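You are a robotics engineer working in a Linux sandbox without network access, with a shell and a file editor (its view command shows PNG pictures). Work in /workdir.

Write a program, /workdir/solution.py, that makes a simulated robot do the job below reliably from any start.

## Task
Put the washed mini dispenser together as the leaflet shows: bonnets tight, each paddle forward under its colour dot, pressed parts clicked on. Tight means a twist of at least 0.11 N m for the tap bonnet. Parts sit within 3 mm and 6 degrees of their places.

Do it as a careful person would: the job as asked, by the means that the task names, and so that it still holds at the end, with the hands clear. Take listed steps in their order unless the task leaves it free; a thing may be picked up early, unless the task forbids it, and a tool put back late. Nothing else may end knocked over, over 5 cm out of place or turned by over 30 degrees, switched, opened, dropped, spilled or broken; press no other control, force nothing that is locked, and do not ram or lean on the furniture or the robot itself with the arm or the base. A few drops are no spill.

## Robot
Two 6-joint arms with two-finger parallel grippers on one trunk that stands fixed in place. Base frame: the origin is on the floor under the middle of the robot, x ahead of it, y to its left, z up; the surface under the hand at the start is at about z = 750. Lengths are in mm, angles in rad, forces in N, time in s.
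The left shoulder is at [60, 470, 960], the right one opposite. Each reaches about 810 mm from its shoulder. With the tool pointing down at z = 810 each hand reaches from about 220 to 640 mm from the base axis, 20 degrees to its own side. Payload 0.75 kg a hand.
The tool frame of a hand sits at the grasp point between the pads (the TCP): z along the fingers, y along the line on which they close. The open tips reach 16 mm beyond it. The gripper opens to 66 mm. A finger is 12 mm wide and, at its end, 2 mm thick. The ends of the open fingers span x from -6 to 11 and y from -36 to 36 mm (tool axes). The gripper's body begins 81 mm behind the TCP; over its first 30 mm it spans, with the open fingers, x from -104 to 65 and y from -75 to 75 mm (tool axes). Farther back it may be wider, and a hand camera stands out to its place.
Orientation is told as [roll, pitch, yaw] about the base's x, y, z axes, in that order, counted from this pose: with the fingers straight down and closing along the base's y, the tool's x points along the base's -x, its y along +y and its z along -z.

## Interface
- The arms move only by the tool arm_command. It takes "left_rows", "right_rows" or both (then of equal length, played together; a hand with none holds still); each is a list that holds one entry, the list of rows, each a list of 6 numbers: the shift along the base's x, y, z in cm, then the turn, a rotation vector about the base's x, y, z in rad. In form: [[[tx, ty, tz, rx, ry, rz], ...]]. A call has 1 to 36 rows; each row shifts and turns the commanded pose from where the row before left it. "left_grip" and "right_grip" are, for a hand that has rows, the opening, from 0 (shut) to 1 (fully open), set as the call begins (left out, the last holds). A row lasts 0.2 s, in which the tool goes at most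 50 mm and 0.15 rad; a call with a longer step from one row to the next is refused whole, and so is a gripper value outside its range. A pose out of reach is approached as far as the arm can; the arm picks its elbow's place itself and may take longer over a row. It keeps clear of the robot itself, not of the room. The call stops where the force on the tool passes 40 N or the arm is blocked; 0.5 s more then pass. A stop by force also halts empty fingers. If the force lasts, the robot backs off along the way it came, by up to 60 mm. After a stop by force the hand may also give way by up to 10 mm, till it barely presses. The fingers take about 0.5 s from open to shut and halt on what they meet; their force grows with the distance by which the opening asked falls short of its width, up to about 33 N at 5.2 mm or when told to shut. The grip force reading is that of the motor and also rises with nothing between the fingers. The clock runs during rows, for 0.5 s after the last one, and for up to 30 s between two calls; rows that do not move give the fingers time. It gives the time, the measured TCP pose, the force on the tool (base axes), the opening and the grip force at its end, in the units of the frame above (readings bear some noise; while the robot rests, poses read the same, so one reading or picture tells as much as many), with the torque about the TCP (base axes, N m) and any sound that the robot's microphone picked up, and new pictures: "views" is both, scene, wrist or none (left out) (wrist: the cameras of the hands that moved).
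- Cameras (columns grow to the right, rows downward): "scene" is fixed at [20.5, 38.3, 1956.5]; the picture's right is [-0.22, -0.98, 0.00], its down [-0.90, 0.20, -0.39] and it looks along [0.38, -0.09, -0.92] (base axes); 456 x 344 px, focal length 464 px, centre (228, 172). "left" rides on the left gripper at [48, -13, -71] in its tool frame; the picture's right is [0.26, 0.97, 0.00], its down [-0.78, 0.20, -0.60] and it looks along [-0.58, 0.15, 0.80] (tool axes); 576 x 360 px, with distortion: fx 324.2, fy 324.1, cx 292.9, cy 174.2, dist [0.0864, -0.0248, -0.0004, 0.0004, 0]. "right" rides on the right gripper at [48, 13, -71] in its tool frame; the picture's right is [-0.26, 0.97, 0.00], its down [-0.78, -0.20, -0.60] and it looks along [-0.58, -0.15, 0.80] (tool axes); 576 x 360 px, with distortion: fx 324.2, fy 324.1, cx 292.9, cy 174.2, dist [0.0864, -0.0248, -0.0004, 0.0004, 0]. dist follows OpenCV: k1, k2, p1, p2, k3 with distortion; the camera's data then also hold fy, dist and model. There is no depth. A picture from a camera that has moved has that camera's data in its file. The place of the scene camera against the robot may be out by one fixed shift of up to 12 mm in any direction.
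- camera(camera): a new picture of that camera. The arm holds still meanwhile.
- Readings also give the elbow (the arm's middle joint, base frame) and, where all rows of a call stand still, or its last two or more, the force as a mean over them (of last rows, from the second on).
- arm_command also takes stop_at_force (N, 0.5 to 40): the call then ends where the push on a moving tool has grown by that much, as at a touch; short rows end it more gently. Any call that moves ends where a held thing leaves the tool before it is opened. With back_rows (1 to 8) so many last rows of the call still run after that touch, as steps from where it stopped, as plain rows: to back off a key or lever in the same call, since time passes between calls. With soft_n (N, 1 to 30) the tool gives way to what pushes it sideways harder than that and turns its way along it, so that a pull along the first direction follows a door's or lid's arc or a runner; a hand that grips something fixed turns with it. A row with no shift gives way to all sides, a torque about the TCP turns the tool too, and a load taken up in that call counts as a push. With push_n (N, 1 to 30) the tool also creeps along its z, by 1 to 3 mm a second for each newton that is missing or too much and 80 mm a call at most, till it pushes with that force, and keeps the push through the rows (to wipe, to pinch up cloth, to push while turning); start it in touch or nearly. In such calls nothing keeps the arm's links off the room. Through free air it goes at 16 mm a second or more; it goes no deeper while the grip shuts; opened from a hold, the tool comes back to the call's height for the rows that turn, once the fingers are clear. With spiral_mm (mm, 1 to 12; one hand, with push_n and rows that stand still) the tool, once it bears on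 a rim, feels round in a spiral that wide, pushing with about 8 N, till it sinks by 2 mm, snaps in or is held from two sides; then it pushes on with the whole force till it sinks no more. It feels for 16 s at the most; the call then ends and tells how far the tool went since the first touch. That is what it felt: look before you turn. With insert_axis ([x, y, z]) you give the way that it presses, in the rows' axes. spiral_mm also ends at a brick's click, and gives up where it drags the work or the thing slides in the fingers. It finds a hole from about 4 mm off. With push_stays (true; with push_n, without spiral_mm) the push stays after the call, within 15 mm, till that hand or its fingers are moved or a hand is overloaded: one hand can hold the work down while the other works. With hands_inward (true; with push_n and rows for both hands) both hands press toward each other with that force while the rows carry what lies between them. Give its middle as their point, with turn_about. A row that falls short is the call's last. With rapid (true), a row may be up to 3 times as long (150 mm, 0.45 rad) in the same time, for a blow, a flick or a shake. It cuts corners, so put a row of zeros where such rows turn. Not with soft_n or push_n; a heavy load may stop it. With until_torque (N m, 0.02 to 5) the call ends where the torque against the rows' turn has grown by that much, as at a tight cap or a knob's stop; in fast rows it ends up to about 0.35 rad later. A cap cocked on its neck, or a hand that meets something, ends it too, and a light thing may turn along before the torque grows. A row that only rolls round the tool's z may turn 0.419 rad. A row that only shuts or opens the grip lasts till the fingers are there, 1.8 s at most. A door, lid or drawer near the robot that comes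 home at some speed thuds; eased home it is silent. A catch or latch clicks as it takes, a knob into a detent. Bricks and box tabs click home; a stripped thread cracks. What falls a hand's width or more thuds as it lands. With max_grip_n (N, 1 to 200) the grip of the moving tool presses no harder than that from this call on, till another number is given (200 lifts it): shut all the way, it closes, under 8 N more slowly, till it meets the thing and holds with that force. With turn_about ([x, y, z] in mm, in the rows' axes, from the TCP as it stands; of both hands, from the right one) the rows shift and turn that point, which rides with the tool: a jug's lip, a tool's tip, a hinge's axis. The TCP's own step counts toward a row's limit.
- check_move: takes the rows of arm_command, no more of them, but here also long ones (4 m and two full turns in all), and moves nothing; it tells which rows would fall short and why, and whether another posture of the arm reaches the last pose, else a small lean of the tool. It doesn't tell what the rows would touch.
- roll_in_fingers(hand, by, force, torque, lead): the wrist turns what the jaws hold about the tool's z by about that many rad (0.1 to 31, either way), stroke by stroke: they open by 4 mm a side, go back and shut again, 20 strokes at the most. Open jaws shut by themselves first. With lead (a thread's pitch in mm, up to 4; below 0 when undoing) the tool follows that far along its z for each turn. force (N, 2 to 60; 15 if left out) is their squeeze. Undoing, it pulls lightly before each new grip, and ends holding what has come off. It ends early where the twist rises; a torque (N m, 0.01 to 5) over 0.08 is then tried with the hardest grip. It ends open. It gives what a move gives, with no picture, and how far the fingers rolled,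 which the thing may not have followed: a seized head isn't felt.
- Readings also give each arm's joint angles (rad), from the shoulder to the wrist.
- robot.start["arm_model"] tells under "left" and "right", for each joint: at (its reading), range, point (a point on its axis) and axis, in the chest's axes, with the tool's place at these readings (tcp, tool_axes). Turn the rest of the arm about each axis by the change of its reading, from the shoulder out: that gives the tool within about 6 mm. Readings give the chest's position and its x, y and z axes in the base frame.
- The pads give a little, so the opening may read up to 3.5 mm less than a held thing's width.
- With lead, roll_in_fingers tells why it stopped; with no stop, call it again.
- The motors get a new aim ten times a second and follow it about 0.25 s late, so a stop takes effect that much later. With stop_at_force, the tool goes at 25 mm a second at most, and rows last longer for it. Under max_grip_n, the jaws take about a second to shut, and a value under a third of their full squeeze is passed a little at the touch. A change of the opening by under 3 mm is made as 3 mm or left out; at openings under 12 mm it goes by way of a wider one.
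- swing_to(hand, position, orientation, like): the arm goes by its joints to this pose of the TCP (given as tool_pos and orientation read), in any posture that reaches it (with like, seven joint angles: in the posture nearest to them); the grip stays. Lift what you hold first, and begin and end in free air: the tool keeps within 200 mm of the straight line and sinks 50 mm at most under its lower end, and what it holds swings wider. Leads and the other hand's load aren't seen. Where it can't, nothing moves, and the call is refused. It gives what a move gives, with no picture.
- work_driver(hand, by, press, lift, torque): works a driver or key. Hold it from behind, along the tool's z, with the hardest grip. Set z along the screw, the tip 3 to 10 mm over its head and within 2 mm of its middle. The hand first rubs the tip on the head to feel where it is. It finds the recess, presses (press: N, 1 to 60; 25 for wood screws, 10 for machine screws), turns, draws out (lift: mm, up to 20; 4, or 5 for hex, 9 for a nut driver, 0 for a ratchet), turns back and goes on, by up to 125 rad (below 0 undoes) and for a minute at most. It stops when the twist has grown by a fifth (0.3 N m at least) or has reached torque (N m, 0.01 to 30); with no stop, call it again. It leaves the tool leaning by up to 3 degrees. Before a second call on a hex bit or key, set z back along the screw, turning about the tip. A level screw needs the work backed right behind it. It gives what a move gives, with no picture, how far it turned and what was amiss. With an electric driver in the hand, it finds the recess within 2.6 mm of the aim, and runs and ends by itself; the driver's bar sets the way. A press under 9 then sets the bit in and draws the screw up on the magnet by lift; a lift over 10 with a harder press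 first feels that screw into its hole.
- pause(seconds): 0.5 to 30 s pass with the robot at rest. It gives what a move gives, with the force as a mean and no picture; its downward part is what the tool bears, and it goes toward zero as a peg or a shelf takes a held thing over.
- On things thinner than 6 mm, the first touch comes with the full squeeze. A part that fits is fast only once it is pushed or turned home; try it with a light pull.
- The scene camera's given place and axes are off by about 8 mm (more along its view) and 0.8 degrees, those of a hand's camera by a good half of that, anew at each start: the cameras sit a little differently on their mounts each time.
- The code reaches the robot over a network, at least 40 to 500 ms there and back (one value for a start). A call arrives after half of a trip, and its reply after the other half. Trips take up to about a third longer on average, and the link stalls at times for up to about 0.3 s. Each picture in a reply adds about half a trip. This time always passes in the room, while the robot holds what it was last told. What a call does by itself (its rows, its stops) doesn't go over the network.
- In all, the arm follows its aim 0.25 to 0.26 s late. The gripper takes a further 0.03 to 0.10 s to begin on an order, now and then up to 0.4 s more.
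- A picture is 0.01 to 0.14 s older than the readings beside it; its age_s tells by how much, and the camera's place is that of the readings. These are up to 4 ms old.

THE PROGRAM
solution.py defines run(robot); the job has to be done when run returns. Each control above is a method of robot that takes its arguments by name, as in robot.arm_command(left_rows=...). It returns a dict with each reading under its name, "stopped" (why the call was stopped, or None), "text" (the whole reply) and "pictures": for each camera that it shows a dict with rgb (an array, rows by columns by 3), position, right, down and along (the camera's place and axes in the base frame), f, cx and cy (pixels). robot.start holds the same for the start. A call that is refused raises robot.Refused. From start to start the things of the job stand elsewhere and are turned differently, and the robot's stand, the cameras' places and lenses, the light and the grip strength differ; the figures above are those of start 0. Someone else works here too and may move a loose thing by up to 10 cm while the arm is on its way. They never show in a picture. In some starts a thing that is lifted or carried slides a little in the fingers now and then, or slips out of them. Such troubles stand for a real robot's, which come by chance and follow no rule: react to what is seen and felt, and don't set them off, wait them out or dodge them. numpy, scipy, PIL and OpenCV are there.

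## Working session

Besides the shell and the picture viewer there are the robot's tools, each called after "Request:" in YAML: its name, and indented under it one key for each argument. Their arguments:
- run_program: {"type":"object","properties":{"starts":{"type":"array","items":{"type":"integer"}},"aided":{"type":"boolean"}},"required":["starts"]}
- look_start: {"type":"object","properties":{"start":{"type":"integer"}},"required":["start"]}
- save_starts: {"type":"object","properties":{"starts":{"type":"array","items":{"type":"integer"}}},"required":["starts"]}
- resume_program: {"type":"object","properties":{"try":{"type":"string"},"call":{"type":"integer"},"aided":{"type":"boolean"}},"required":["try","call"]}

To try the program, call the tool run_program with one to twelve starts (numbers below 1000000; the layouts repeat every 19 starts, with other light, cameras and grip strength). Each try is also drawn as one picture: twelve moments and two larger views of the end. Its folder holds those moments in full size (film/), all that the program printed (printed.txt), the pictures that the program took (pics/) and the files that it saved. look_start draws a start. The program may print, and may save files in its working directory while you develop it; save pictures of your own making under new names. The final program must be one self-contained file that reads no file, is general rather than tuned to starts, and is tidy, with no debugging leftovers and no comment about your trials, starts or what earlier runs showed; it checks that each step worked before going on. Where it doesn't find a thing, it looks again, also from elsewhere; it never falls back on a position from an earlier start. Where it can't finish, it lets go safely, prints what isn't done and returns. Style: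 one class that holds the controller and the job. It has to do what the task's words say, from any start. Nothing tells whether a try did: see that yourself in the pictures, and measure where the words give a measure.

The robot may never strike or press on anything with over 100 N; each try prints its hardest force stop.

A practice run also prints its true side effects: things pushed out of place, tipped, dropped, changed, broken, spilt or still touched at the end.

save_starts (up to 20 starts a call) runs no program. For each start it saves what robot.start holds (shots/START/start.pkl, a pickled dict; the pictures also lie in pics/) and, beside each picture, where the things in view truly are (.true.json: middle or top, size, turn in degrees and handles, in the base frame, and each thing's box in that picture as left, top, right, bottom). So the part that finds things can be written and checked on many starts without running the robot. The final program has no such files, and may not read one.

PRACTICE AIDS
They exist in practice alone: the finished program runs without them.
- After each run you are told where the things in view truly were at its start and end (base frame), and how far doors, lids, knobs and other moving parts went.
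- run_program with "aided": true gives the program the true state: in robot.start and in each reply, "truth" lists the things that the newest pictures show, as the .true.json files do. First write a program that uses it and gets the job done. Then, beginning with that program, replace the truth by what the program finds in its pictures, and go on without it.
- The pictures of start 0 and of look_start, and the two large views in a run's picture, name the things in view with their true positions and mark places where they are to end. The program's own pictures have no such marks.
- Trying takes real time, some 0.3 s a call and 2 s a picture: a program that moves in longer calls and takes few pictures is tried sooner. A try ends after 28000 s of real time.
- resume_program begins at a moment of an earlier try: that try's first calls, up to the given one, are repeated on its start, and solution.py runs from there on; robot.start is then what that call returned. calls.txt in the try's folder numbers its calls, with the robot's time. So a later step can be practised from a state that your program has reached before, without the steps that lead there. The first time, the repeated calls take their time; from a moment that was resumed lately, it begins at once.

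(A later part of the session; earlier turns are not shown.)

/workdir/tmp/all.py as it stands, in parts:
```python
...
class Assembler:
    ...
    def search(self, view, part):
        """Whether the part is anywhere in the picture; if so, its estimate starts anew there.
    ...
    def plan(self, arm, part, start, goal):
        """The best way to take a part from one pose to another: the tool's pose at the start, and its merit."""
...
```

```bash
cd /workdir && cat > dev/st.sh <<'E'
#!/bin/bash
# st.sh RUN step [exclude] : one step's log, compact
sed -n "/STEP $2 /,/STEP $(($2+1)) /p" /workdir/runs/$1/dev.txt | sed 's/  */ /g; s/\[ /[/g; s/ \]/]/g; s/ [0-9]*s\]/]/; s/\.0\b//g; s/ tilt 0 z \[[0-9, ]*\]//g; s/ surprise / s/' | grep -v "${3:-dispenser OK\|route\|NO None\|spot }" | cut -c1-${4:-210}
E
chmod +x dev/st.sh; dev/st.sh 034_start116 1; dev/st.sh 034_start116 12 "dispenser OK\|route\|NO None\|spot \|plan .* None\|grille\| pan \|collar\|spike\|filter"
```

```text
[83] STEP 1 collar
[83] plan right collar None
[83] plan right collar lean 25 here 2.3 there -0.7 q [0.81 0.89 0.52 0. 1.3 0.07]
[83] plan left collar lean 0 here 3.3 there 3.9 q [-1.09 0.88 1.12 -0.07 1.15 -0.11]
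[83] plan right collar None
[84] relay 0.3228718355859137 [-175. -20. 0.] 0
[86] pic 30 left collar OK share 0.88 n 284 s0.6 step [-0.16 0.05 0.47 -0.05 0.05 0.05]
[89] at grasp [0.16 0.33 -0.87 -0.06 0.11 -0.26]
[90] width 18.7 32.9
[92] pic 31 left collar OK share 0.90 n 126 s0.8 step [-0.22 0.55 0.55 0.14 0.03 -0.2]
[92] spin merit 3.8954854651930844
[94] set F [-2.8 4.8 2.7] w 18.7 q3 1.13 lag [4. 20. 2. 0. -2. 0.] part [-0.72 -0.42 3.22 -0.22 0.04 0.16] Tz -0.03 <[298, -14, 775] yaw -115> 
[95] set F [-0.8 3.2 12.4] w 18.7 q3 1.13 lag [-0. 36. 2. 3. -5. -0.] part [0.17 -1.31 2.14 -0.44 -0.17 0.11] Tz -0.03 <[299, -15, 774] yaw -115> 
[99] pic 32 left collar OK share 0.88 n 273 s2.3 step [0.49 1.63 -1.76 -0.44 -0.19 -0.17]
[99] pic 32 left collar OK share 0.87 n 273 s1.4 step [0.49 1.64 -1.78 -0.43 -0.21 -0.18]
[99] pic 32 left collar OK share 0.87 n 273 s0.5 step [0.49 1.64 -1.78 -0.43 -0.21 -0.19]
[100] plan right collar lean 28 here 1.3 there 0.7 q [0.81 0.81 0.69 -0. 1.16 0.07]
[102] pic 33 right collar OK share 0.73 n 256 s2.8 step [2.05 -1.16 1.09 0.1 0.15 0.44]
[102] pic 33 right collar OK share 0.73 n 255 s2.4 step [2.05 -1.15 1.09 0.11 0.19 0.41]
[102] pic 33 right collar OK share 0.73 n 255 s2.2 step [2.05 -1.15 1.09 0.1 0.2 0.41]
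[105] at grasp [0.82 0.08 -0.81 0.28 -0.01 0.28]
[106] width 18.7 32.8
[108] pic 34 right collar OK share 0.63 n 170 s1 step [-0.13 -0.7 0.29 -0.18 -0.29 0.39]
[108] pic 34 right collar OK share 0.68 n 172 s0.6 step [-0.15 -0.67 0.39 -0.23 -0.31 0.39]
[108] pic 34 right collar OK share 0.64 n 165 s0.6 step [-0.03 -0.68 0.49 -0.47 -1.67 0.55]
[108] spin merit 0.746835103768784
[110] pic 35 right collar OK share 0.55 n 172 s0.3 step [0.01 0.06 0.03 -0.06 0.02 0.02]
[110] pic 35 right collar NO share 0.53 n 170 s1 step [-0.04 0.08 0.44 -0.22 -0.25 -0.42]
[110] pic 35 right collar OK share 0.60 n 174 s0.8 step [0.07 -0.04 0.24 0. 0.7 -1.06]
[110] seen F [3.8 4.3 3.6] w 18.7 q3 0.66 lag [-0. 14. 2. 0. 1. -2.] part [1.03 -0.64 31.02 -1.24 -1.55 -0.14] Tz -0.03 <[512, 3, 994] yaw -71 tilt 2 z [967, 1021]> 
[113] pic 36 right collar NO share 0.53 n 172 s0.4 step [-0.04 -0.11 0.02 0.07 -0.01 -0.06]
[113] pic 36 right collar NO share 0.52 n 172 s0.1 step [-0.04 -0.1 0.01 0.07 0.03 -0.09]
[113] pic 36 right collar NO share 0.50 n 171 s0.1 step [-0.08 -0.2 -0.08 0.14 -0.15 -0.01]
[114] spin merit 2.201357954745837
[116] set F [-1.9 -3.6 2.1] w 18.7 q3 1.54 lag [-4. 20. 0. -3. -10. 0.] part [-0.83 -1.86 3.9 -0. -0.03 -0.56] Tz -0.1 <[298, -18, 778] yaw -120 tilt 1 z [753, 803]> 
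[117] set F [0. 2. 11.7] w 18.7 q3 1.54 lag [-6. 28. -0. 9. -5. -3.] part [-0.21 0.23 -0.91 0.49 0.02 0.02] Tz -0.18 <[299, -16, 774] yaw -120> 
[121] pic 37 right collar OK share 0.74 n 219 s0.9 step [0.15 -0.72 0.53 0.06 -0.03 -0.01]
[121] pic 37 right collar OK share 0.75 n 218 s0.5 step [0.15 -0.73 0.54 0.05 -0.03 -0.01]
[121] pic 37 right collar OK share 0.75 n 218 s0.2 step [0.15 -0.73 0.53 0.05 -0.03 -0.02]
[125] pic 39 right baffle OK share 0.75 n 85 s0.4 step [-0.06 0.09 0.01 -0.04 -0.03 -0.04]
[125] pic 39 right baffle OK share 0.79 n 85 s0.5 step [-0.04 0.13 0.08 -0.08 -0.1 -0.12]
[125] pic 39 right baffle OK share 0.77 n 86 s1.2 step [-0.21 -0.23 0.09 -1.15 -0.29 -0.47]
[125] plan right collar lean 28 here 1.9 there 0.7 q [0.81 0.81 0.69 -0. 1.16 0.07]
[127] pic 40 right collar OK share 0.73 n 252 s1 step [0.41 0.27 -0.58 0.02 0.04 0.04]
[127] pic 40 right collar OK share 0.73 n 252 s0.9 step [0.41 0.27 -0.58 0.02 0.04 0.03]
[127] pic 40 right collar OK share 0.73 n 252 s0.9 step [0.41 0.27 -0.58 0.02 0.04 0.03]
[127] pic 40 right spring OK share 0.82 n 39 s0.7 step [0.26 -0.28 0.3 0.28 -0.01 -0.05]
[131] at grasp [0.41 0.02 1.84 0.21 -0.2 -0.27]
[132] width 18.7 33.3
[134] pic 41 right collar OK share 0.65 n 148 s0.5 step [0.1 0.31 0.35 -0.17 0.02 -0.04]
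[134] pic 41 right collar OK share 0.58 n 152 s1.1 step [0.26 0.51 0.92 -0.29 0.96 -0.32]
[134] pic 41 right collar OK share 0.61 n 155 s1 step [0.63 0.43 1.55 -0.33 1.27 -0.27]
[134] spin merit 0.7349991422552521
[136] pic 42 right collar NO share 0.54 n 149 s1.5 step [0.02 0.06 0.06 -0.04 0.28 0.15]
[136] pic 42 right collar NO share 0.54 n 149 s0.9 step [0. -0.08 0.06 0.14 0.67 0.07]
[136] pic 42 right collar NO share 0.55 n 150 s0.6 step [-0.03 -0.1 0.26 0.14 0.88 -0.03]
[137] spin merit 2.1926612220897495
[139] set F [-0.4 1.5 2.9] w 18.7 q3 1.55 lag [-4. 20. -1. 0. -3. -3.] part [-0.84 -0.47 3.79 0.67 0.06 -0.29] Tz -0.18 <[297, -17, 778] yaw -121 tilt 1 z [752, 804]> 
[140] set F [-2. -1. 9.] w 18.7 q3 1.55 lag [-5. 30. 2. 2. -11. 3.] part [-0.63 -0.12 0.17 0.71 0.25 0.01] Tz -0.12 <[297, -17, 774] yaw -121> 
[144] pic 43 right collar OK share 0.78 n 215 s0.9 step [-0.69 -0.83 -0.61 0.03 -0.03 -0.09]
[144] pic 43 right collar OK share 0.77 n 215 s0.6 step [-0.7 -0.84 -0.62 0.03 -0.04 -0.09]
[144] pic 43 right collar OK share 0.77 n 215 s0.2 step [-0.7 -0.84 -0.62 0.03 -0.05 -0.09]
[148] pic 45 right baffle OK share 0.82 n 82 s0.5 step [0.08 0.1 0.08 -0.04 -0.03 -0.05]
[148] pic 45 right baffle OK share 0.80 n 85 s0.3 step [0.1 0.12 0.07 -0.04 -0.06 -0.09]
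[148] pic 45 right baffle OK share 0.81 n 85 s0.6 step [0.09 -0.02 0.02 -0.38 -0.22 -0.38]
[148] plan right collar lean 28 here 1.4 there 0.8 q [0.81 0.8 0.7 -0. 1.15 0.07]
[150] pic 46 right collar OK share 0.73 n 248 s0.7 step [0.19 0.26 -0.35 0.08 -0. 0.03]
[150] pic 46 right collar OK share 0.73 n 248 s0.7 step [0.19 0.26 -0.34 0.08 -0. 0.03]
[150] pic 46 right collar OK share 0.73 n 247 s0.7 step [0.19 0.26 -0.35 0.08 -0.01 0.02]
[150] pic 46 right spring OK share 0.83 n 41 s1.4 step [-0.2 0.84 -0.3 0.45 -0.07 -0.03]
[154] at grasp [0.52 0.74 0.22 0.41 -0.17 -0.39]
[155] width 18.7 33.4
[157] pic 47 right collar OK share 0.66 n 160 s0.6 step [0.22 -0.02 0.21 -0.05 -0.49 0.31]
[157] pic 47 right collar OK share 0.68 n 158 s0.5 step [0.28 -0.02 0.11 0.03 0. 0.1]
[157] pic 47 right collar OK share 0.66 n 160 s0.3 step [0.22 -0.01 0.22 -0.06 -0.5 0.31]
[157] spin merit 0.8069572335774015
[159] pic 48 right collar OK share 0.61 n 160 s0.5 step [-0.04 -0.06 -0.01 0.02 0.13 -0.11]
[159] pic 48 right collar OK share 0.57 n 163 s0.5 step [-0.06 0.02 0.21 -0.12 -0.22 -0.14]
[159] pic 48 right collar NO share 0.51 n 159 s1.3 step [-0.2 0.3 1.26 -0.55 -0.54 -0.17]
[159] seen F [-0.9 0. 2.2] w 18.7 q3 0.67 lag [-1. 19. 4. -2. 2. 1.] part [0.21 0.03 35.64 -1.52 -1.87 -0.07] Tz -0.05 <[512, 2, 999] yaw -58 tilt 2 z [971, 1027]> 
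[162] pic 49 right collar OK share 0.55 n 161 s0.3 step [-0.01 0.04 0.01 -0.02 0.04 -0.01]
[162] pic 49 right collar OK share 0.59 n 162 s0.5 step [-0.08 -0.01 0.07 0.02 0.16 -0.2]
[162] pic 49 right collar OK share 0.62 n 164 s1 step [-0.14 0.23 0.62 -0.18 0.48 -0.13]
[162] seen F [-8. -7.2 -3.1] w 18.7 q3 0.66 lag [-0. 21. -2. 1. 1. -2.] part [-0.4 -0.18 16.85 -0.08 -0.42 0.03] Tz -0.03 <[511, 3, 980] yaw -58> 
[162] settled F [-8. -7.2 -3.1] w 18.7 q3 0.66 lag [-0. 21. -2. 1. 1. -2.] part [-0.4 -0.18 16.85 -0.08 -0.42 0.03] Tz -0.03 <[511, 3, 980] yaw -58> 
[163] lower 8 0 0 F [2.6 2.9 3.8] w 18.7 q3 0.68 lag [0. 32. -15. 0. 12. 0.] part [-0.49 -0.31 10.12 0.15 -0.17 0.02] Tz 0.01 <[511, 2, 973] yaw -58> 
[164] lower 8 0 0 F [3.8 3. 3.5] w 18.7 q3 0.69 lag [1. 31. -16. -2. 12. 2.] part [0.23 0.06 2.28 0.31 -0.08 0.04] Tz -0.01 <[512, 3, 966] yaw -58> 
[165] lower 8 0 0 F [1.8 2.8 4.3] w 18.7 q3 0.69 lag [0. 26. -4. 0. 5. 1.] part [0.44 0.26 1.18 0.25 -0.11 0.09] Tz 0 <[512, 3, 965] yaw -58> 
[169] pic 50 right collar NO share 0.71 n 214 s0.4 step [0.11 0.21 -0.15 -0.25 -0.05 -0.18]
[169] pic 50 right collar NO share 0.71 n 215 s0.3 step [0.11 0.21 -0.15 -0.25 -0.05 -0.18]
[169] pic 50 right collar NO share 0.72 n 215 s0.1 step [0.11 0.21 -0.16 -0.25 -0.05 -0.18]
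[171] pic 51 right collar OK share 0.72 n 472 s1.9 step [-2.1 -0.3 -1.52 -0.04 -0.25 -0.13]
[171] pic 51 right collar OK share 0.71 n 470 s1.3 step [-2.12 -0.31 -1.58 -0.01 -0.22 -0.19]
[171] pic 51 right collar OK share 0.71 n 470 s0.5 step [-2.13 -0.31 -1.64 0.02 -0.19 -0.23]
[171] misfit collar [1.33 -1.63 0.44 -0.25 0.14 -0.18] False <[512, 3, 964] yaw -57> <[471, 5, 870] yaw -92>
[171] CHECKPOINT done 1 collar 171
[171] STEP 2 spike
[575] STEP 12 red paddle
[575] plan right red paddle lean 38 here 1.6 there 0.3 q [1.21 0.79 0.82 -0.58 1.25 1.18]
[575] plan right red paddle lean 38 here 1.7 there 0.3 q [1.21 0.79 0.82 -0.58 1.25 1.18]
[575] plan right red paddle lean 38 here -0.5 there 0.3 q [1.21 0.79 0.82 -0.58 1.25 1.18]
[575] plan right red paddle lean 38 here 1.5 there 0.3 q [1.21 0.79 0.82 -0.58 1.25 1.18]
[575] plan right red paddle lean 38 here 1.7 there 0.3 q [1.21 0.79 0.82 -0.58 1.25 1.18]
[575] plan right red paddle lean 38 here 1.9 there 0.3 q [1.21 0.79 0.82 -0.58 1.25 1.18]
[575] plan right red paddle lean 31 here -2.9 there -0.9 q [1.18 0.86 0.64 -0.44 1.38 1.07]
[575] plan right red paddle lean 28 here 0.5 there -1.7 q [1.16 0.9 0.53 -0.39 1.45 1.02]
[575] plan right red paddle lean 28 here 2.3 there -1.7 q [1.16 0.9 0.53 -0.39 1.45 1.02]
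[575] plan right red paddle lean 34 here 1.7 there -0.3 q [1.19 0.82 0.72 -0.5 1.31 1.12]
[575] plan right red paddle lean 0 here 2.3 there 3.2 q [0.65 0.57 1.72 0.03 0.85 1.1]
[575] relay -0.40120726204719936 [-70. -205. 4.] -40
[577] pic 127 right red paddle OK share 0.83 n 124 s0.9 step [-0.26 0.37 -0.23 0.03 0.06 0.02]
[577] pic 127 right red paddle OK share 0.85 n 125 s0.8 step [-0.25 0.37 -0.21 0.04 0.14 -0.06]
[577] pic 127 right red paddle OK share 0.85 n 124 s0.8 step [-0.25 0.38 -0.21 0.03 0.12 -0.03]
[577] pic 127 right blue paddle OK share 0.84 n 135 s0.6 step [0.03 -0.05 0.07 0.02 0.13 0.03]
[581] at grasp [-0.16 0.53 0.13 0.17 -0.63 -1.13]
[582] width 16.8 33.2
[584] pic 128 right red paddle OK share 0.88 n 156 s1.1 step [-0.07 -0.67 -0.71 0.57 0.52 0.08]
[584] pic 128 right red paddle OK share 0.88 n 156 s1 step [-0.03 -0.73 -0.7 0.75 0.62 0.08]
[584] pic 128 right red paddle OK share 0.87 n 156 s0.6 step [0.03 -0.77 -0.68 0.89 0.81 0.12]
[584] spin merit 3.215403885297281
[586] set F [-0.2 -0.1 2.9] w 16.8 q3 1.71 lag [-2. 18. 2. 1. 1. 4.] part [0.37 1.21 3.99 -0.23 0.14 0.34] Tz 0 <[389, -187, 768] yaw -130 tilt 1 z [757, 778]> 
[587] set F [-3.7 -5.1 12.5] w 16.8 q3 1.71 lag [0. 31. 2. 6. -6. -0.] part [1.12 -0.61 0.46 -0.71 -0.01 0.75] Tz 0.01 <[389, -189, 764] yaw -129 tilt 1 z [754, 774]> 
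[591] pic 129 right red paddle OK share 0.84 n 134 s1.1 step [0.16 -0.03 -1.11 0.37 0.49 -0.22]
[591] pic 129 right red paddle OK share 0.84 n 133 s1 step [0.21 -0.02 -1.58 0.69 0.64 -0.2]
[591] pic 129 right red paddle OK share 0.84 n 134 s0.5 step [0.25 -0.01 -1.94 0.97 0.78 -0.09]
[591] plan right red paddle lean 34 here 1.7 there -0.3 q [1.19 0.82 0.73 -0.5 1.31 1.12]
[593] pic 130 right red paddle OK share 0.92 n 112 s1.4 step [-0.88 0.25 0.47 0.17 0.01 0.22]
[595] at grasp [0.57 -0.12 -1.32 0.97 0.51 -0.77]
[596] width 16.8 32.6
[598] pic 131 right red paddle NO share 0.89 n 133 s6.6 step [-0.49 -0.99 -0.61 1.06 9.07 -3.58]
[598] pic 131 right red paddle OK share 0.89 n 133 s5.7 step [-0.47 -1.01 -0.6 1.07 9.13 -3.54]
[598] pic 131 right red paddle OK share 0.89 n 133 s3 step [-0.34 -1.03 -0.63 1.13 9.41 -3.3]
[598] spin merit -inf
[599] spin merit 1.7253006652474692
[601] set F [-1.8 -2.4 2.6] w 16.8 q3 1.82 lag [-4. 13. 5. -3. -11. 5.] part [-0.89 -0.87 3.02 -0.63 0.1 -0.2] Tz -0.09 <[388, -190, 768] yaw -128 tilt 1 z [757, 778]> 
[602] set F [-3.6 3.1 12.9] w 16.8 q3 1.82 lag [-8. 26. 1. 5. -10. 4.] part [-0.66 0.8 -0.63 -0.38 0.35 0.48] Tz -0.13 <[388, -189, 764] yaw -128> 
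[606] pic 132 right red paddle OK share 0.87 n 110 s0.9 step [-0.56 -0.5 0.09 0.52 -0.36 -0.16]
[606] pic 132 right red paddle OK share 0.87 n 110 s0.6 step [-0.57 -0.56 0.33 0.51 -0.4 -0.15]
[606] pic 132 right red paddle OK share 0.87 n 110 s0.3 step [-0.64 -0.73 0.89 0.56 -0.55 -0.36]
[608] pic 133 right bonnet OK share 0.96 n 70 s1.1 step [-0.32 0.11 -0.32 -0.08 -0.04 -0.06]
[608] pic 133 right bonnet OK share 0.98 n 63 s1.8 step [0.23 0.46 -0.17 -0.01 -0.02 0.05]
[610] pic 134 right bonnet OK share 0.86 n 69 s0.5 step [-0.02 0.11 -0.07 -0.02 -0.05 -0.05]
[610] pic 134 right bonnet OK share 0.86 n 70 s0.6 step [-0.16 0.16 -0.37 -0.01 -0.08 -0.1]
[610] pic 134 right bonnet OK share 0.91 n 68 s0.9 step [-0.67 0.29 -1.77 0.16 -0.28 -0.39]
[610] pic 134 right bonnet OK share 0.84 n 67 s0.8 step [0.14 0.19 0.08 -0.02 -0.06 -0.04]
[610] pic 134 right bonnet OK share 0.85 n 67 s0.6 step [0.1 0.27 0.01 -0.11 -0.09 -0.11]
[610] pic 134 right bonnet OK share 0.94 n 67 s2.5 step [0.2 -0.51 2.19 0.62 -1.57 -1.72]
[610] plan right red paddle lean 34 here 1.4 there -0.4 q [1.19 0.83 0.72 -0.5 1.32 1.12]
[612] pic 135 right red paddle OK share 0.92 n 110 s1.5 step [0.71 0.34 0.41 0.12 0.74 0.32]
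[615] at grasp [-0.26 0.18 -0.74 0.96 0.15 -0.57]
[616] width 17.2 33.3
[618] pic 136 right red paddle NO share 0.33 n 141 s2 step [-0.72 -1.65 -0.43 -0.19 -0.61 -0.73]
[618] pic 136 right red paddle NO share 0.33 n 138 s1.4 step [-0.77 -1.66 0.1 -0.31 -0.09 -1.08]
[618] pic 136 right red paddle OK share 0.93 n 135 s4 step [-1.18 -1.55 -2.09 1.94 11.01 -5.83]
[618] spin merit -inf
[619] spin merit 1.6596188118036386
[621] set F [0.4 2. 3.] w 17.2 q3 1.83 lag [-3. 21. 0. 2. -1. 0.] part [0.31 0.54 5.39 -0.24 -0.47 0.04] Tz -0.15 <[388, -189, 770] yaw -127 tilt 1 z [759, 780]> 
[622] set F [-3. 1.6 13.2] w 17.2 q3 1.83 lag [-6. 25. 1. 4. -15. 8.] part [-0.46 -1.25 -0.69 -0.86 0.11 0.56] Tz -0.12 <[387, -191, 764] yaw -127> 
[626] pic 137 right red paddle OK share 0.85 n 112 s0.7 step [0.33 -0.16 -0.34 0.48 -0.35 -0.08]
[626] pic 137 right red paddle OK share 0.85 n 112 s0.5 step [0.31 -0.16 -0.38 0.52 -0.4 -0.12]
[626] pic 137 right red paddle OK share 0.86 n 112 s0.2 step [0.28 -0.16 -0.46 0.65 -0.48 -0.2]
[628] pic 138 right bonnet OK share 0.96 n 70 s0.7 step [0.03 0.06 -0.24 -0.1 -0.02 -0.02]
[628] pic 138 right bonnet OK share 0.97 n 65 s0.6 step [-0.11 0.1 -0.11 -0.03 0.01 0.02]
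[630] pic 139 right bonnet OK share 0.93 n 68 s0.4 step [-0.04 0.08 0. 0.01 -0.04 -0.04]
[630] pic 139 right bonnet OK share 0.77 n 66 s0.4 step [0.03 0.06 -0.14 -0.01 -0.02 -0.02]
[630] pic 139 right bonnet OK share 0.82 n 66 s0.6 step [-0.06 0.17 -0.38 -0.04 -0.06 -0.06]
[630] pic 139 right bonnet OK share 0.95 n 64 s2.8 step [-0.02 -0.7 2.11 0.45 -1.65 -2.08]
[630] plan right red paddle lean 34 here 1.4 there -0.4 q [1.19 0.83 0.71 -0.5 1.32 1.12]
[632] pic 140 right red paddle OK share 0.92 n 110 s1.4 step [-0.61 -0.06 0.08 0.13 0.72 0.03]
[636] at grasp [-0.7 -0.39 -1.3 0.1 0.05 -0.76]
[637] width 16.8 32.9
[639] pic 141 right red paddle OK share 0.91 n 134 s5.5 step [-0.49 -1.26 -1.5 1.53 7.31 -2.32]
[639] pic 141 right red paddle OK share 0.91 n 134 s4.8 step [-0.43 -1.27 -1.47 1.58 7.42 -2.25]
[639] pic 141 right red paddle OK share 0.91 n 134 s2.6 step [-0.32 -1.28 -1.52 1.54 7.69 -1.99]
[639] spin merit -inf
[640] spin merit 1.7004359049270135
[642] set F [-1.5 -0.9 3.] w 16.8 q3 1.87 lag [-5. 19. 0. 4. -4. -10.] part [-0.24 0.56 4.91 -0.01 -0.47 -0.34] Tz 0.01 <[386, -192, 769] yaw -127 tilt 1 z [758, 779]> 
[643] set F [-4.4 -0.7 9.9] w 16.8 q3 1.87 lag [-3. 26. 0. 2. -9. 2.] part [0.19 -0.97 -0.73 0.07 0.04 -0.26] Tz -0.19 <[387, -193, 764] yaw -127> 
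[647] pic 142 right red paddle OK share 0.89 n 109 s0.7 step [0.15 0.37 0.53 0.51 -0.15 0.19]
[649] pic 143 right bonnet OK share 0.94 n 69 s0.5 step [-0.11 -0.07 -0.17 -0.07 -0.01 -0.02]
[649] pic 143 right bonnet OK share 0.97 n 64 s0.6 step [-0.08 -0.1 -0.17 -0.03 0.03 0.05]
[651] pic 144 right bonnet OK share 0.94 n 69 s0.4 step [-0.08 0.08 -0.05 0.01 -0.02 -0.01]
[651] pic 144 right bonnet OK share 0.77 n 66 s0.4 step [0. 0.13 0.07 -0.02 -0.03 -0.02]
[651] pic 144 right bonnet OK share 0.78 n 67 s0.4 step [-0.03 0.18 0.03 -0.02 -0.08 -0.09]
[651] pic 144 right bonnet OK share 0.98 n 65 s2.9 step [0.03 -0.74 2.53 0.62 -1.68 -2.01]
[651] plan right red paddle lean 34 here 1.3 there -0.3 q [1.19 0.82 0.72 -0.5 1.32 1.12]
[653] pic 145 right red paddle OK share 0.89 n 110 s1.1 step [0.18 -0.59 -0.04 0.13 0.5 0.18]
[657] at grasp [-0.02 -0.48 -0.4 0.2 -0.13 -0.46]
[658] width 16.8 33.5
[660] pic 146 right red paddle OK share 0.92 n 137 s5.8 step [-0.83 -0.73 -1.8 1.11 6.88 -3.99]
[660] pic 146 right red paddle OK share 0.91 n 137 s5 step [-0.84 -0.73 -1.83 1.12 6.84 -4.05]
[660] pic 146 right red paddle OK share 0.92 n 136 s2.7 step [-0.82 -0.72 -1.86 1.06 6.88 -4.07]
[660] spin merit -1.6996419696089327
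[662] pic 147 right red paddle OK share 0.92 n 137 s0.7 step [0.02 -0.08 0.17 -0.03 -0.02 0.04]
[662] seen F [-6.5 -18. -4.5] w 16.8 q3 0.48 lag [-4. 23. -7. 1. 4. -3.] part [-1.61 -0.05 40.66 -0.59 -2.7 0.11] Tz 0.1 <[358, 72, 986] yaw -96 tilt 3 z [975, 997]> 
[665] pic 148 right red paddle OK share 0.92 n 135 s0.5 step [0.01 0.08 0.04 -0.15 -0.03 0.02]
[665] seen F [-0.9 -4.1 -0.3] w 16.8 q3 0.50 lag [0. 12. -3. -1. 5. -2.] part [-0.56 -0.09 12.45 -0.04 -0.36 0.21] Tz 0.02 <[358, 73, 959] yaw -96 tilt 1 z [949, 969]> 
[665] settled F [-0.9 -4.1 -0.3] w 16.8 q3 0.50 lag [0. 12. -3. -1. 5. -2.] part [-0.56 -0.09 12.45 -0.04 -0.36 0.21] Tz 0.02 <[358, 73, 959] yaw -96 tilt 1 z [949, 969]> 
[666] lower 8 0 0 F [-5.7 -11.8 -3.] w 16.8 q3 0.50 lag [-2. 20. -3. 0. 3. -5.] part [-0.81 0.16 1.66 -0.07 0.52 0.13] Tz 0.11 <[358, 73, 948] yaw -96> 
[667] lower 3 6 0 F [-3.6 -6.7 8.] w 16.8 q3 0.49 lag [-1. 36. 16. 10. -3. 2.] part [-0.01 0.09 0.98 -0.42 0.8 0.07] Tz -0.01 <[358, 73, 947] yaw -97 tilt 1 z [937, 958]> 
[668] >> heard: snap
[668] lower 3 13 0 F [2.1 11. 21.6] w 16.8 q3 0.49 lag [-2. 59. 11. 23. 4. -2.] part [-0.37 -0.25 0.2 -0.64 1.02 0.05] Tz -0.06 <[358, 73, 946] yaw -97> 
[672] pic 149 right bonnet OK share 0.58 n 144 s3.5 step [-1.55 2.11 -0.91 0.71 -0.01 0.3]
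[672] pic 149 right red paddle OK share 0.81 n 221 s1.2 step [-0.66 -0.66 -0.89 0.12 0.78 -0.11]
[672] pic 149 right red paddle OK share 0.81 n 221 s0.8 step [-0.65 -0.67 -0.9 0.14 0.81 -0.07]
[672] pic 149 right red paddle OK share 0.81 n 221 s0.3 step [-0.65 -0.67 -0.92 0.15 0.82 -0.06]
[672] misfit red paddle [-1.73 -0.39 -0.33 0.09 -0.16 0.7] True <[356, 71, 946] yaw -96> <[461, 12, 870] yaw -96>
[672] CHECKPOINT done 12 red paddle 672
[672] STEP 13 blue paddle
```

```bash
cd /workdir && X="dispenser OK\|route\|NO None\|spot \|plan .* None\|grille\| pan \|collar\|spike\|filter\|bonnet OK\|lower\|seen"; dev/st.sh 034_start114 10 "$X" 260 | sed 's/<\[4[0-9][0-9], [-0-9]*, 870\] yaw/<D/'; dev/st.sh 034_start117 10 "$X" 260| sed 's/<\[4[0-9][0-9], [-0-9]*, 870\] yaw/<D/'
```

```text
[368] STEP 10 bonnet
[368] plan right bonnet lean 15 here 2.3 there 3.9 q [0.87 0.54 1.18 0.02 1.18 0.15]
[370] pic 91 right red paddle OK share 1.00 n 104 s1 step [-0.01 -0.18 -0.02 0.18 0.04 -0.08]
[370] pic 91 right blue paddle OK share 0.99 n 90 s0.2 step [0.02 -0.03 0.02 0.01 0.03 0.01]
[373] at grasp [0.38 -0.02 0.04 0.48 0.12 -0.21]
[374] width 31.3 24.3
[376] spin merit 3.929086631241125
[378] pic 93 right spring OK share 0.79 n 38 s1.1 step [-0.01 -0.03 -0.24 -0.09 0.01 -0.03]
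[383] settled F [0.4 -0.3 3.2] w 31.3 q3 1.17 lag [0. 22. -0. -0. 1. -0.] part [0.16 0.62 24.51 -0.42 -0.4 0.] Tz 0 <[410, -41, 946] yaw 34 tilt 1 z [933, 959]> 
[390] misfit bonnet [-0.68 -0.13 6.95 0.14 -0.46 -0.14] False <[410, -42, 929] yaw 34> <[500, -90, 870] yaw -90>
[390] strokes [('r', 11, 8.1), ('r', 15, 7.7), ('r', 14, 7.3), ('r', 13, 7.8), ('r', 13, 7.6), ('r', 13, 7.4), ('r', 13, 7.3), ('r', 13, 7.1), ('r', 12, 7.9), ('r', 8, 4.9), ('l', 0, -1), ('l', 0, -1.7), ('l', 0, -2.3), ('l', 5, 0.7), ('l', 7, 2.5), ('l', 7, 3
[392] bonnet [-0.63 -0.19 6.98 0.04 -0.26 -0.13]
[395] stroke 0 6 twist 0.04 off [-1.5 -0.42 19.95] <[410, -42, 929] yaw 34> <[500, -90, 870] yaw -90> F [12.8 17.4 2.1] w 43 q3 0.74 lag [-2. -13. -5. 2. 4. 2.] Tz 0.04 
[397] stroke 1 6 twist 0.06 off [-0.82 0.67 24.73] <[410, -42, 929] yaw -46> <[500, -91, 870] yaw -90> F [13.7 16.2 5.] w 32 q3 0.73 lag [-0. -13. 11. -4. -4. 8.] Tz 0.06 
[399] stroke 2 5.6 twist 0.05 off [-0.31 -0.44 29.5] <[410, -42, 928] yaw -126> <[500, -91, 870] yaw -90> F [-4.7 -4.2 -5.1] w 32 q3 0.73 lag [2. -6. 16. -4. -12. 3.] Tz 0.05 
[401] stroke 3 5.1 twist 0.03 off [0.17 -1.25 24.18] <[409, -43, 928] yaw 155> <D -90> F [11.5 14.4 5.8] w 31.3 q3 0.73 lag [4. -14. 15. -5. -12. 3.] Tz 0.03 
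[403] bonnet [-0.29 -0.15 5.07 -0.17 -0.14 0.]
[404] stroke 4 4.7 twist 0.03 off [0.78 -1.83 25.08] <[408, -43, 927] yaw 75> <D -90> F [3.4 3.3 -2.3] w 32 q3 0.74 lag [5. -17. 22. -5. -17. 9.] Tz 0.03 
[406] stroke 5 4.2 twist 0.12 off [-0.22 -2.02 23.51] <[407, -44, 927] yaw -4> <D -90> F [7.9 8.9 3.4] w 32 q3 0.73 lag [5. -20. 26. -8. -25. 10.] Tz 0.12 
[408] >> stopped in row 7 (right hand): the held thing left the tool; the commanded pose is now the measured one
[408] stroke 6 3.8 twist 0.01 off [0.67 -0.4 32.45] <[407, -44, 927] yaw -6> <D -90> F [-1.5 -2.1 0.6] w 5.6 q3 0.68 lag [0. 0. 0. 0. 0. 0.] Tz 0.01 
[415] misfit bonnet [-0.05 -0.02 4.6 -0.27 -0.07 -0.] False <[407, -44, 927] yaw -6> <D -90>
[415] strokes [('r', 11, 8.5), ('r', 16, 7.8), ('r', 14, 7.8), ('r', 14, 7.3), ('r', 13, 8), ('r', 13, 7.9), ('r', 13, 7.7), ('r', 13, 7.6), ('r', 13, 7.3), ('r', 8, 4.9), ('l', 0, -1), ('l', 0, -1.7), ('l', 0, -2.3), ('l', 5, 0.7), ('l', 6, 2.1), ('l', 7, 3),
[417] bonnet [-0.21 -0.07 4.53 -0.19 -0.05 0.]
[420] stroke 0 4.6 twist 0.00 off [-0.73 -0.02 18.05] <[407, -44, 927] yaw -6> <D -90> F [12.2 14.5 2.4] w 44.6 q3 0.78 lag [-4. -23. 12. 7. -6. 5.] Tz 0 
[422] stroke 1 4.6 twist 0.04 off [-0.86 0.49 22.] <[407, -44, 926] yaw -85> <D -90> F [-0.8 -0.5 -6.4] w 31.3 q3 0.77 lag [-4. -18. 16. 5. -9. 5.] Tz 0.04 
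[424] stroke 2 4.2 twist 0.02 off [0.56 -1.05 22.9] <[407, -45, 926] yaw -165> <D -89> F [-7. -8.7 -10.2] w 32 q3 0.77 lag [-1. -18. 21. 7. -14. 11.] Tz 0.02 
[426] stroke 3 3.7 twist 0.07 off [-0.64 -1.8 18.72] <[406, -46, 926] yaw 117> <D -89> F [12.9 14.6 4.7] w 32 q3 0.78 lag [-1. -18. 8. 5. -9. 12.] Tz 0.07 
[428] bonnet [-0.04 -0.13 2.78 -0.04 -0.05 0.]
[429] stroke 4 3.3 twist 0.03 off [0.51 -2.74 18.36] <[405, -47, 925] yaw 37> <D -89> F [-4. -4.5 -11.] w 31.3 q3 0.80 lag [1. -23. 18. 8. -16. 11.] Tz 0.04 
[431] stroke 5 2.8 twist 0.07 off [-0.37 -0.59 22.1] <[405, -46, 925] yaw -43> <D -89> F [10.2 12.5 4.6] w 32.2 q3 0.79 lag [-2. -18. 24. 6. -19. 15.] Tz 0.07 
[433] stroke 6 2.4 twist 0.05 off [-0.72 -1.01 19.1] <[404, -47, 924] yaw -122> <D -89> F [13.8 14.3 5.2] w 31.9 q3 0.80 lag [-2. -19. 15. 6. -13. 10.] Tz 0.05 
[435] stroke 7 1.9 twist 0.05 off [-0.44 -1.52 20.8] <[404, -47, 924] yaw 158> <D -89> F [-3.4 -3.1 -7.5] w 31.3 q3 0.80 lag [-1. -17. 19. 6. -18. 20.] Tz 0.05 
[437] bonnet [-0.09 -0.11 1.06 -0.02 -0.06 0.]
[438] stroke 8 1.5 twist 0.08 off [0.97 -3.17 19.92] <[403, -49, 923] yaw 78> <D -88> F [5.5 5.9 -0.4] w 32.2 q3 0.82 lag [2. -19. 21. 8. -20. 18.] Tz 0.08 
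[440] stroke 9 1 twist 0.41 off [3.3 -3.77 20.39] <[403, -47, 923] yaw 21> <D -89> F [4.8 2.7 -2.3] w 32 q3 0.81 lag [4. -21. 29. 13. -23. 42.] Tz 0.41 
[442] stroke 10 0.6 twist 0.41 off [-1.91 2.32 16.96] <[402, -45, 923] yaw 20> <D -89> F [1.8 4.4 -7.] w 32 q3 0.82 lag [-7. -24. 24. 4. -12. 39.] Tz 0.41 
[444] bonnet [-0.05 -0.05 0.14 -0.07 0. -0.]
[446] misfit bonnet [-0.05 -0.05 0.14 -0.07 0. -0.] True <[402, -45, 923] yaw 20> <D -89>
[446] CHECKPOINT done 10 bonnet 446
[446] STEP 11 bonnet
[370] STEP 10 bonnet
[370] plan right bonnet lean 28 here 1.8 there 3.9 q [1.03 0.61 1.12 -0.05 0.94 0.05]
[376] at grasp [0.15 1.05 0.34 0.01 -0.37 -0.31]
[377] width 32.2 24.9
[379] spin merit 3.8983547973488815
[384] settled F [-5.6 -8.1 -1.6] w 32.2 q3 1.11 lag [1. 17. 1. -6. 2. 6.] part [-0.04 -0.09 23.1 -0.24 -0.56 -0.16] Tz 0.03 <[380, 51, 945] yaw 175 tilt 1 z [932, 958]> 
[394] misfit bonnet [-0.34 -0.48 6.81 0.21 0.29 -0.08] False <[379, 51, 929] yaw 174> <D -94>
[394] strokes [('r', 0, 0), ('r', 0, -0.7), ('r', 0, -1.3), ('r', 5, 1.7), ('r', 6, 3), ('r', 7, 3.7), ('r', 7, 4.1), ('r', 7, 4.4), ('r', 8, 4.6), ('r', 6, 2.7), ('l', 11, 9.5), ('l', 17, 8.8), ('l', 17, 7.2), ('l', 16, 6.7), ('l', 15, 7), ('l', 15, 6.7), ('l
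[397] bonnet [-0.64 -0.71 7.23 0.14 0.22 -0.08]
[399] stroke 0 6 twist 0.03 off [-0.8 0.6 19.77] <[379, 51, 929] yaw 174> <D -94> F [3. -5.1 1.4] w 43.6 q3 0.95 lag [-1. 4. -2. 3. 2. 6.] Tz 0.03 
[401] stroke 1 6 twist 0.05 off [-1.13 0.16 21.95] <[379, 51, 929] yaw 94> <D -94> F [-1.3 2. 1.3] w 31.2 q3 0.95 lag [2. 7. -1. -2. 0. 9.] Tz 0.05 
[403] stroke 2 5.6 twist 0.06 off [-1.44 0.49 21.36] <[379, 51, 928] yaw 14> <D -94> F [-1.3 2.6 1.3] w 31.8 q3 0.95 lag [2. 7. -2. -2. -1. 13.] Tz 0.06 
[405] stroke 3 5.1 twist 0.06 off [-1.26 0.31 22.12] <[379, 51, 928] yaw -65> <D -94> F [-8.9 10.7 0.1] w 31.6 q3 0.95 lag [2. 9. -1. -2. -1. 8.] Tz 0.06 
[407] bonnet [-0.47 -0.51 5.41 -0.14 0.14 -0.]
[408] stroke 4 4.7 twist 0.03 off [-0.94 0.32 22.33] <[379, 51, 927] yaw -145> <D -94> F [-3.2 4.3 2.1] w 31.6 q3 0.95 lag [2. 9. 0. -2. -2. 11.] Tz 0.03 
[410] stroke 5 4.2 twist 0.06 off [-1.12 0.51 21.45] <[379, 51, 927] yaw 134> <D -94> F [-1.3 1.8 1.1] w 32.2 q3 0.95 lag [2. 9. -1. -2. -2. 13.] Tz 0.06 
[412] stroke 6 3.8 twist 0.07 off [-1.45 0.9 19.8] <[379, 50, 926] yaw 56> <D -94> F [-8.4 10.5 -0.3] w 31.6 q3 0.95 lag [2. 7. -1. -2. -3. 11.] Tz 0.07 
[414] stroke 7 3.3 twist 0.06 off [-1.07 -0.51 20.45] <[379, 50, 926] yaw -26> <D -94> F [-4.9 5.1 0.1] w 31.6 q3 0.95 lag [4. 6. 4. -4. -3. 16.] Tz 0.06 
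[416] bonnet [-0.46 -0.61 3.5 -0.19 0.24 0.]
[417] stroke 8 2.9 twist 0.02 off [-1.55 0.35 20.7] <[379, 49, 926] yaw -106> <D -94> F [3.8 -4.1 5.2] w 32.2 q3 0.95 lag [2. 8. 3. -2. -6. 10.] Tz 0.02 
[419] stroke 9 2.4 twist 0.05 off [-1.9 -0.21 20.41] <[379, 49, 925] yaw 174> <D -94> F [-5.2 6.6 -1.1] w 31.8 q3 0.95 lag [4. 8. 4. -4. -6. 9.] Tz 0.05 
[421] stroke 10 2 twist 0.08 off [-2.46 0.42 20.35] <[379, 50, 925] yaw 93> <D -94> F [-8.7 10.4 0.1] w 31.4 q3 0.95 lag [4. 9. 3. -4. -10. 10.] Tz 0.08 
[423] stroke 11 1.6 twist 0.06 off [-1.54 -0.63 18.74] <[378, 49, 924] yaw 11> <D -93> F [2.4 -3.8 3.5] w 32 q3 0.95 lag [4. 6. 4. -4. -4. 12.] Tz 0.06 
[425] bonnet [-0.6 -0.81 2.04 -0.2 0.34 0.]
[426] stroke 12 1.1 twist 0.07 off [-1.92 0.86 18.74] <[378, 49, 924] yaw -68> <D -93> F [2.6 -2.8 5.1] w 32 q3 0.95 lag [4. 10. -1. -6. -6. 11.] Tz 0.07 
[428] stroke 13 0.7 twist 0.04 off [-2.39 0.74 18.58] <[378, 48, 923] yaw -148> <D -93> F [-8.5 10. -0.2] w 31.2 q3 0.95 lag [4. 8. 4. -4. -12. 13.] Tz 0.04 
[430] stroke 14 0.2 twist 0.43 off [-1.09 0.11 19.32] <[378, 48, 923] yaw 161> <D -93> F [-4.9 8.8 0.3] w 32 q3 0.95 lag [2. 10. 4. -2. -6. 32.] Tz 0.43 
[432] >> stopped in row 32 (left hand): the held thing left the tool; the commanded pose is now the measured one
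[432] stroke 15 -0.2 twist -0.01 off [-15.68 -5.27 19.97] <[380, 26, 923] yaw 166> <D -88> F [-0.8 1.4 0.6] w 0 q3 0.95 lag [0. 0. 0. 0. 0. 0.] Tz -0.01 
[437] pic 105 right dispenser NO share 0.34 n 121 s2.4 step [-2.91 1.24 0.85 -0.06 -0.26 0.08]
[440] misfit bonnet [0.16 -2.26 0.51 -0.29 0.16 -0.01] False <[380, 25, 923] yaw 166> <D -88>
[440] strokes [('r', 0, 0), ('r', 0, -0.7), ('r', 7, 3.9), ('r', 9, 5.7), ('r', 9, 6.2), ('r', 9, 6.5), ('r', 9, 6.8), ('r', 9, 6.9), ('r', 10, 6.9), ('r', 7, 3.7), ('l', 11, 7.5), ('l', 16, 6.5), ('l', 14, 6.2), ('l', 13, 6.5), ('l', 13, 6.2), ('l', 12, 7.1),
[443] bonnet [-0.92 -0.95 1.41 0.02 0.31 -0.01]
[447] stroke 0 0.5 twist 0.30 off [-3.29 0.01 13.2] <[380, 25, 923] yaw 166> <D -88> F [0.4 -2.8 3.2] w 43.2 q3 0.76 lag [5. 1. 0. -2. -6. 29.] Tz 0.3 
[449] stroke 1 0.5 twist 0.53 off [2.33 -1.4 16.46] <[379, 26, 923] yaw 166> <D -89> F [14.5 -20.2 8.3] w 31.4 q3 0.75 lag [-1. -1. 14. -2. 3. 36.] Tz 0.53 
[451] stroke 2 0.1 twist -0.04 off [-15.44 -4.74 17.21] <[382, 7, 923] yaw 170> <D -85> F [-14.8 10.9 0.1] w 15.2 q3 0.76 lag [22. 6. 4. 17. -23. 10.] Tz -0.03 
[456] pic 109 right dispenser NO share 0.43 n 110 s2.1 step [-2.77 0.07 -0.02 -0.02 0.2 -0.15]
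[459] misfit bonnet [0.16 -0.06 0.83 -0.24 -0.05 0.] False <[382, 7, 923] yaw 170> <D -85>
[459] strokes [('r', 0, 0), ('r', 8, 4.9), ('r', 10, 7.4), ('r', 11, 7.2), ('r', 11, 7.4), ('r', 11, 7.5), ('r', 11, 7.6), ('r', 11, 7.7), ('r', 11, 7.7), ('r', 7, 3.8), ('l', 0, -1), ('l', 10, 6.2), ('l', 11, 6), ('l', 11, 6), ('l', 11, 6), ('l', 11, 5.9), ('
[461] bonnet [0.12 -0.19 1.26 -0.02 0.23 -0.]
[463] stroke 0 0.8 twist 0.04 off [-3.25 -0.53 10.62] <[382, 7, 923] yaw 170> <D -85> F [-4.5 -14.5 -1.6] w 43 q3 1.02 lag [1. 24. -11. -4. 3. 9.] Tz 0.16 
[465] stroke 1 0.8 twist 0.22 off [-5.2 2.71 15.35] <[382, 7, 923] yaw 170> <D -85> F [-7.1 -16.1 1.5] w 31.6 q3 1.01 lag [-4. 28. -4. -7. 2. 25.] Tz 0.45 
[467] stroke 2 0.4 twist 0.21 off [-5.1 2.49 16.5] <[382, 7, 923] yaw 170> <D -85> F [-5.3 -14.2 1.5] w 31.6 q3 1.01 lag [-6. 30. -6. 1. 1. 19.] Tz 0.5 
[469] bonnet [-0.7 -1.15 0.87 0.14 0.23 -0.]
[471] misfit bonnet [-0.7 -1.15 0.87 0.14 0.23 -0.] True <[382, 7, 923] yaw 170> <D -85>
[471] CHECKPOINT done 10 bonnet 471
[471] STEP 11 bonnet
```

```bash
cd /workdir && cat > dev/sw.py <<'E'
import sys,re,glob,collections,numpy as np
# in-hand corrections after each take, and shares by part
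res=collections.defaultdict(list)
for f in sorted(glob.glob('/workdir/runs/03[2-9]_*/dev.txt')+glob.glob('/workdir/runs/04*/dev.txt')):
    L=open(f).read().split('\n'); plan={}
    for i,l in enumerate(L):
        m=re.search(r'plan (\w+) (.*) lean (\d+) here',l)
        if m: plan[m[2]]=int(m[3])
        if '] width' in l:
            best=None
            for k in L[i+1:i+4]:
                m=re.search(r'pic \d+ (\w+) (.*) (OK|NO) share ([\d.]+) n \d+ surprise [\d.]+ step \[(.*)\]',k)
                if m and (best is None or float(m[4])>best[0]): best=(float(m[4]),m[2],np.array(m[5].split(),float))
            if best: res[best[1].replace('red ','').replace('blue ','')].append((plan.get(best[1]),best[0],best[2][3:],f.split('/')[3][-3:]))
for name in sys.argv[1:]:
    print(name)
    for r in sorted(res[name],key=lambda r:r[0]): print('  ',r)
for name,R in res.items(): print(name,len(R),np.percentile([r[1] for r in R],[0,10,50]).round(2),'swing',np.percentile([abs(r[2][1]) for r in R],[50,90,100]).round(1))
E
python3 dev/sw.py paddle
```

```text
paddleTraceback (most recent call last):
  File "/workdir/dev/sw.py", line 17, in <module>
    for r in sorted(res[name],key=lambda r:r[0]): print('  ',r)
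             ~~~~~~^^^^^^^^^^^^^^^^^^^^^^^^^^^^^
TypeError: '<' not supported between instances of 'NoneType' and 'int'
```

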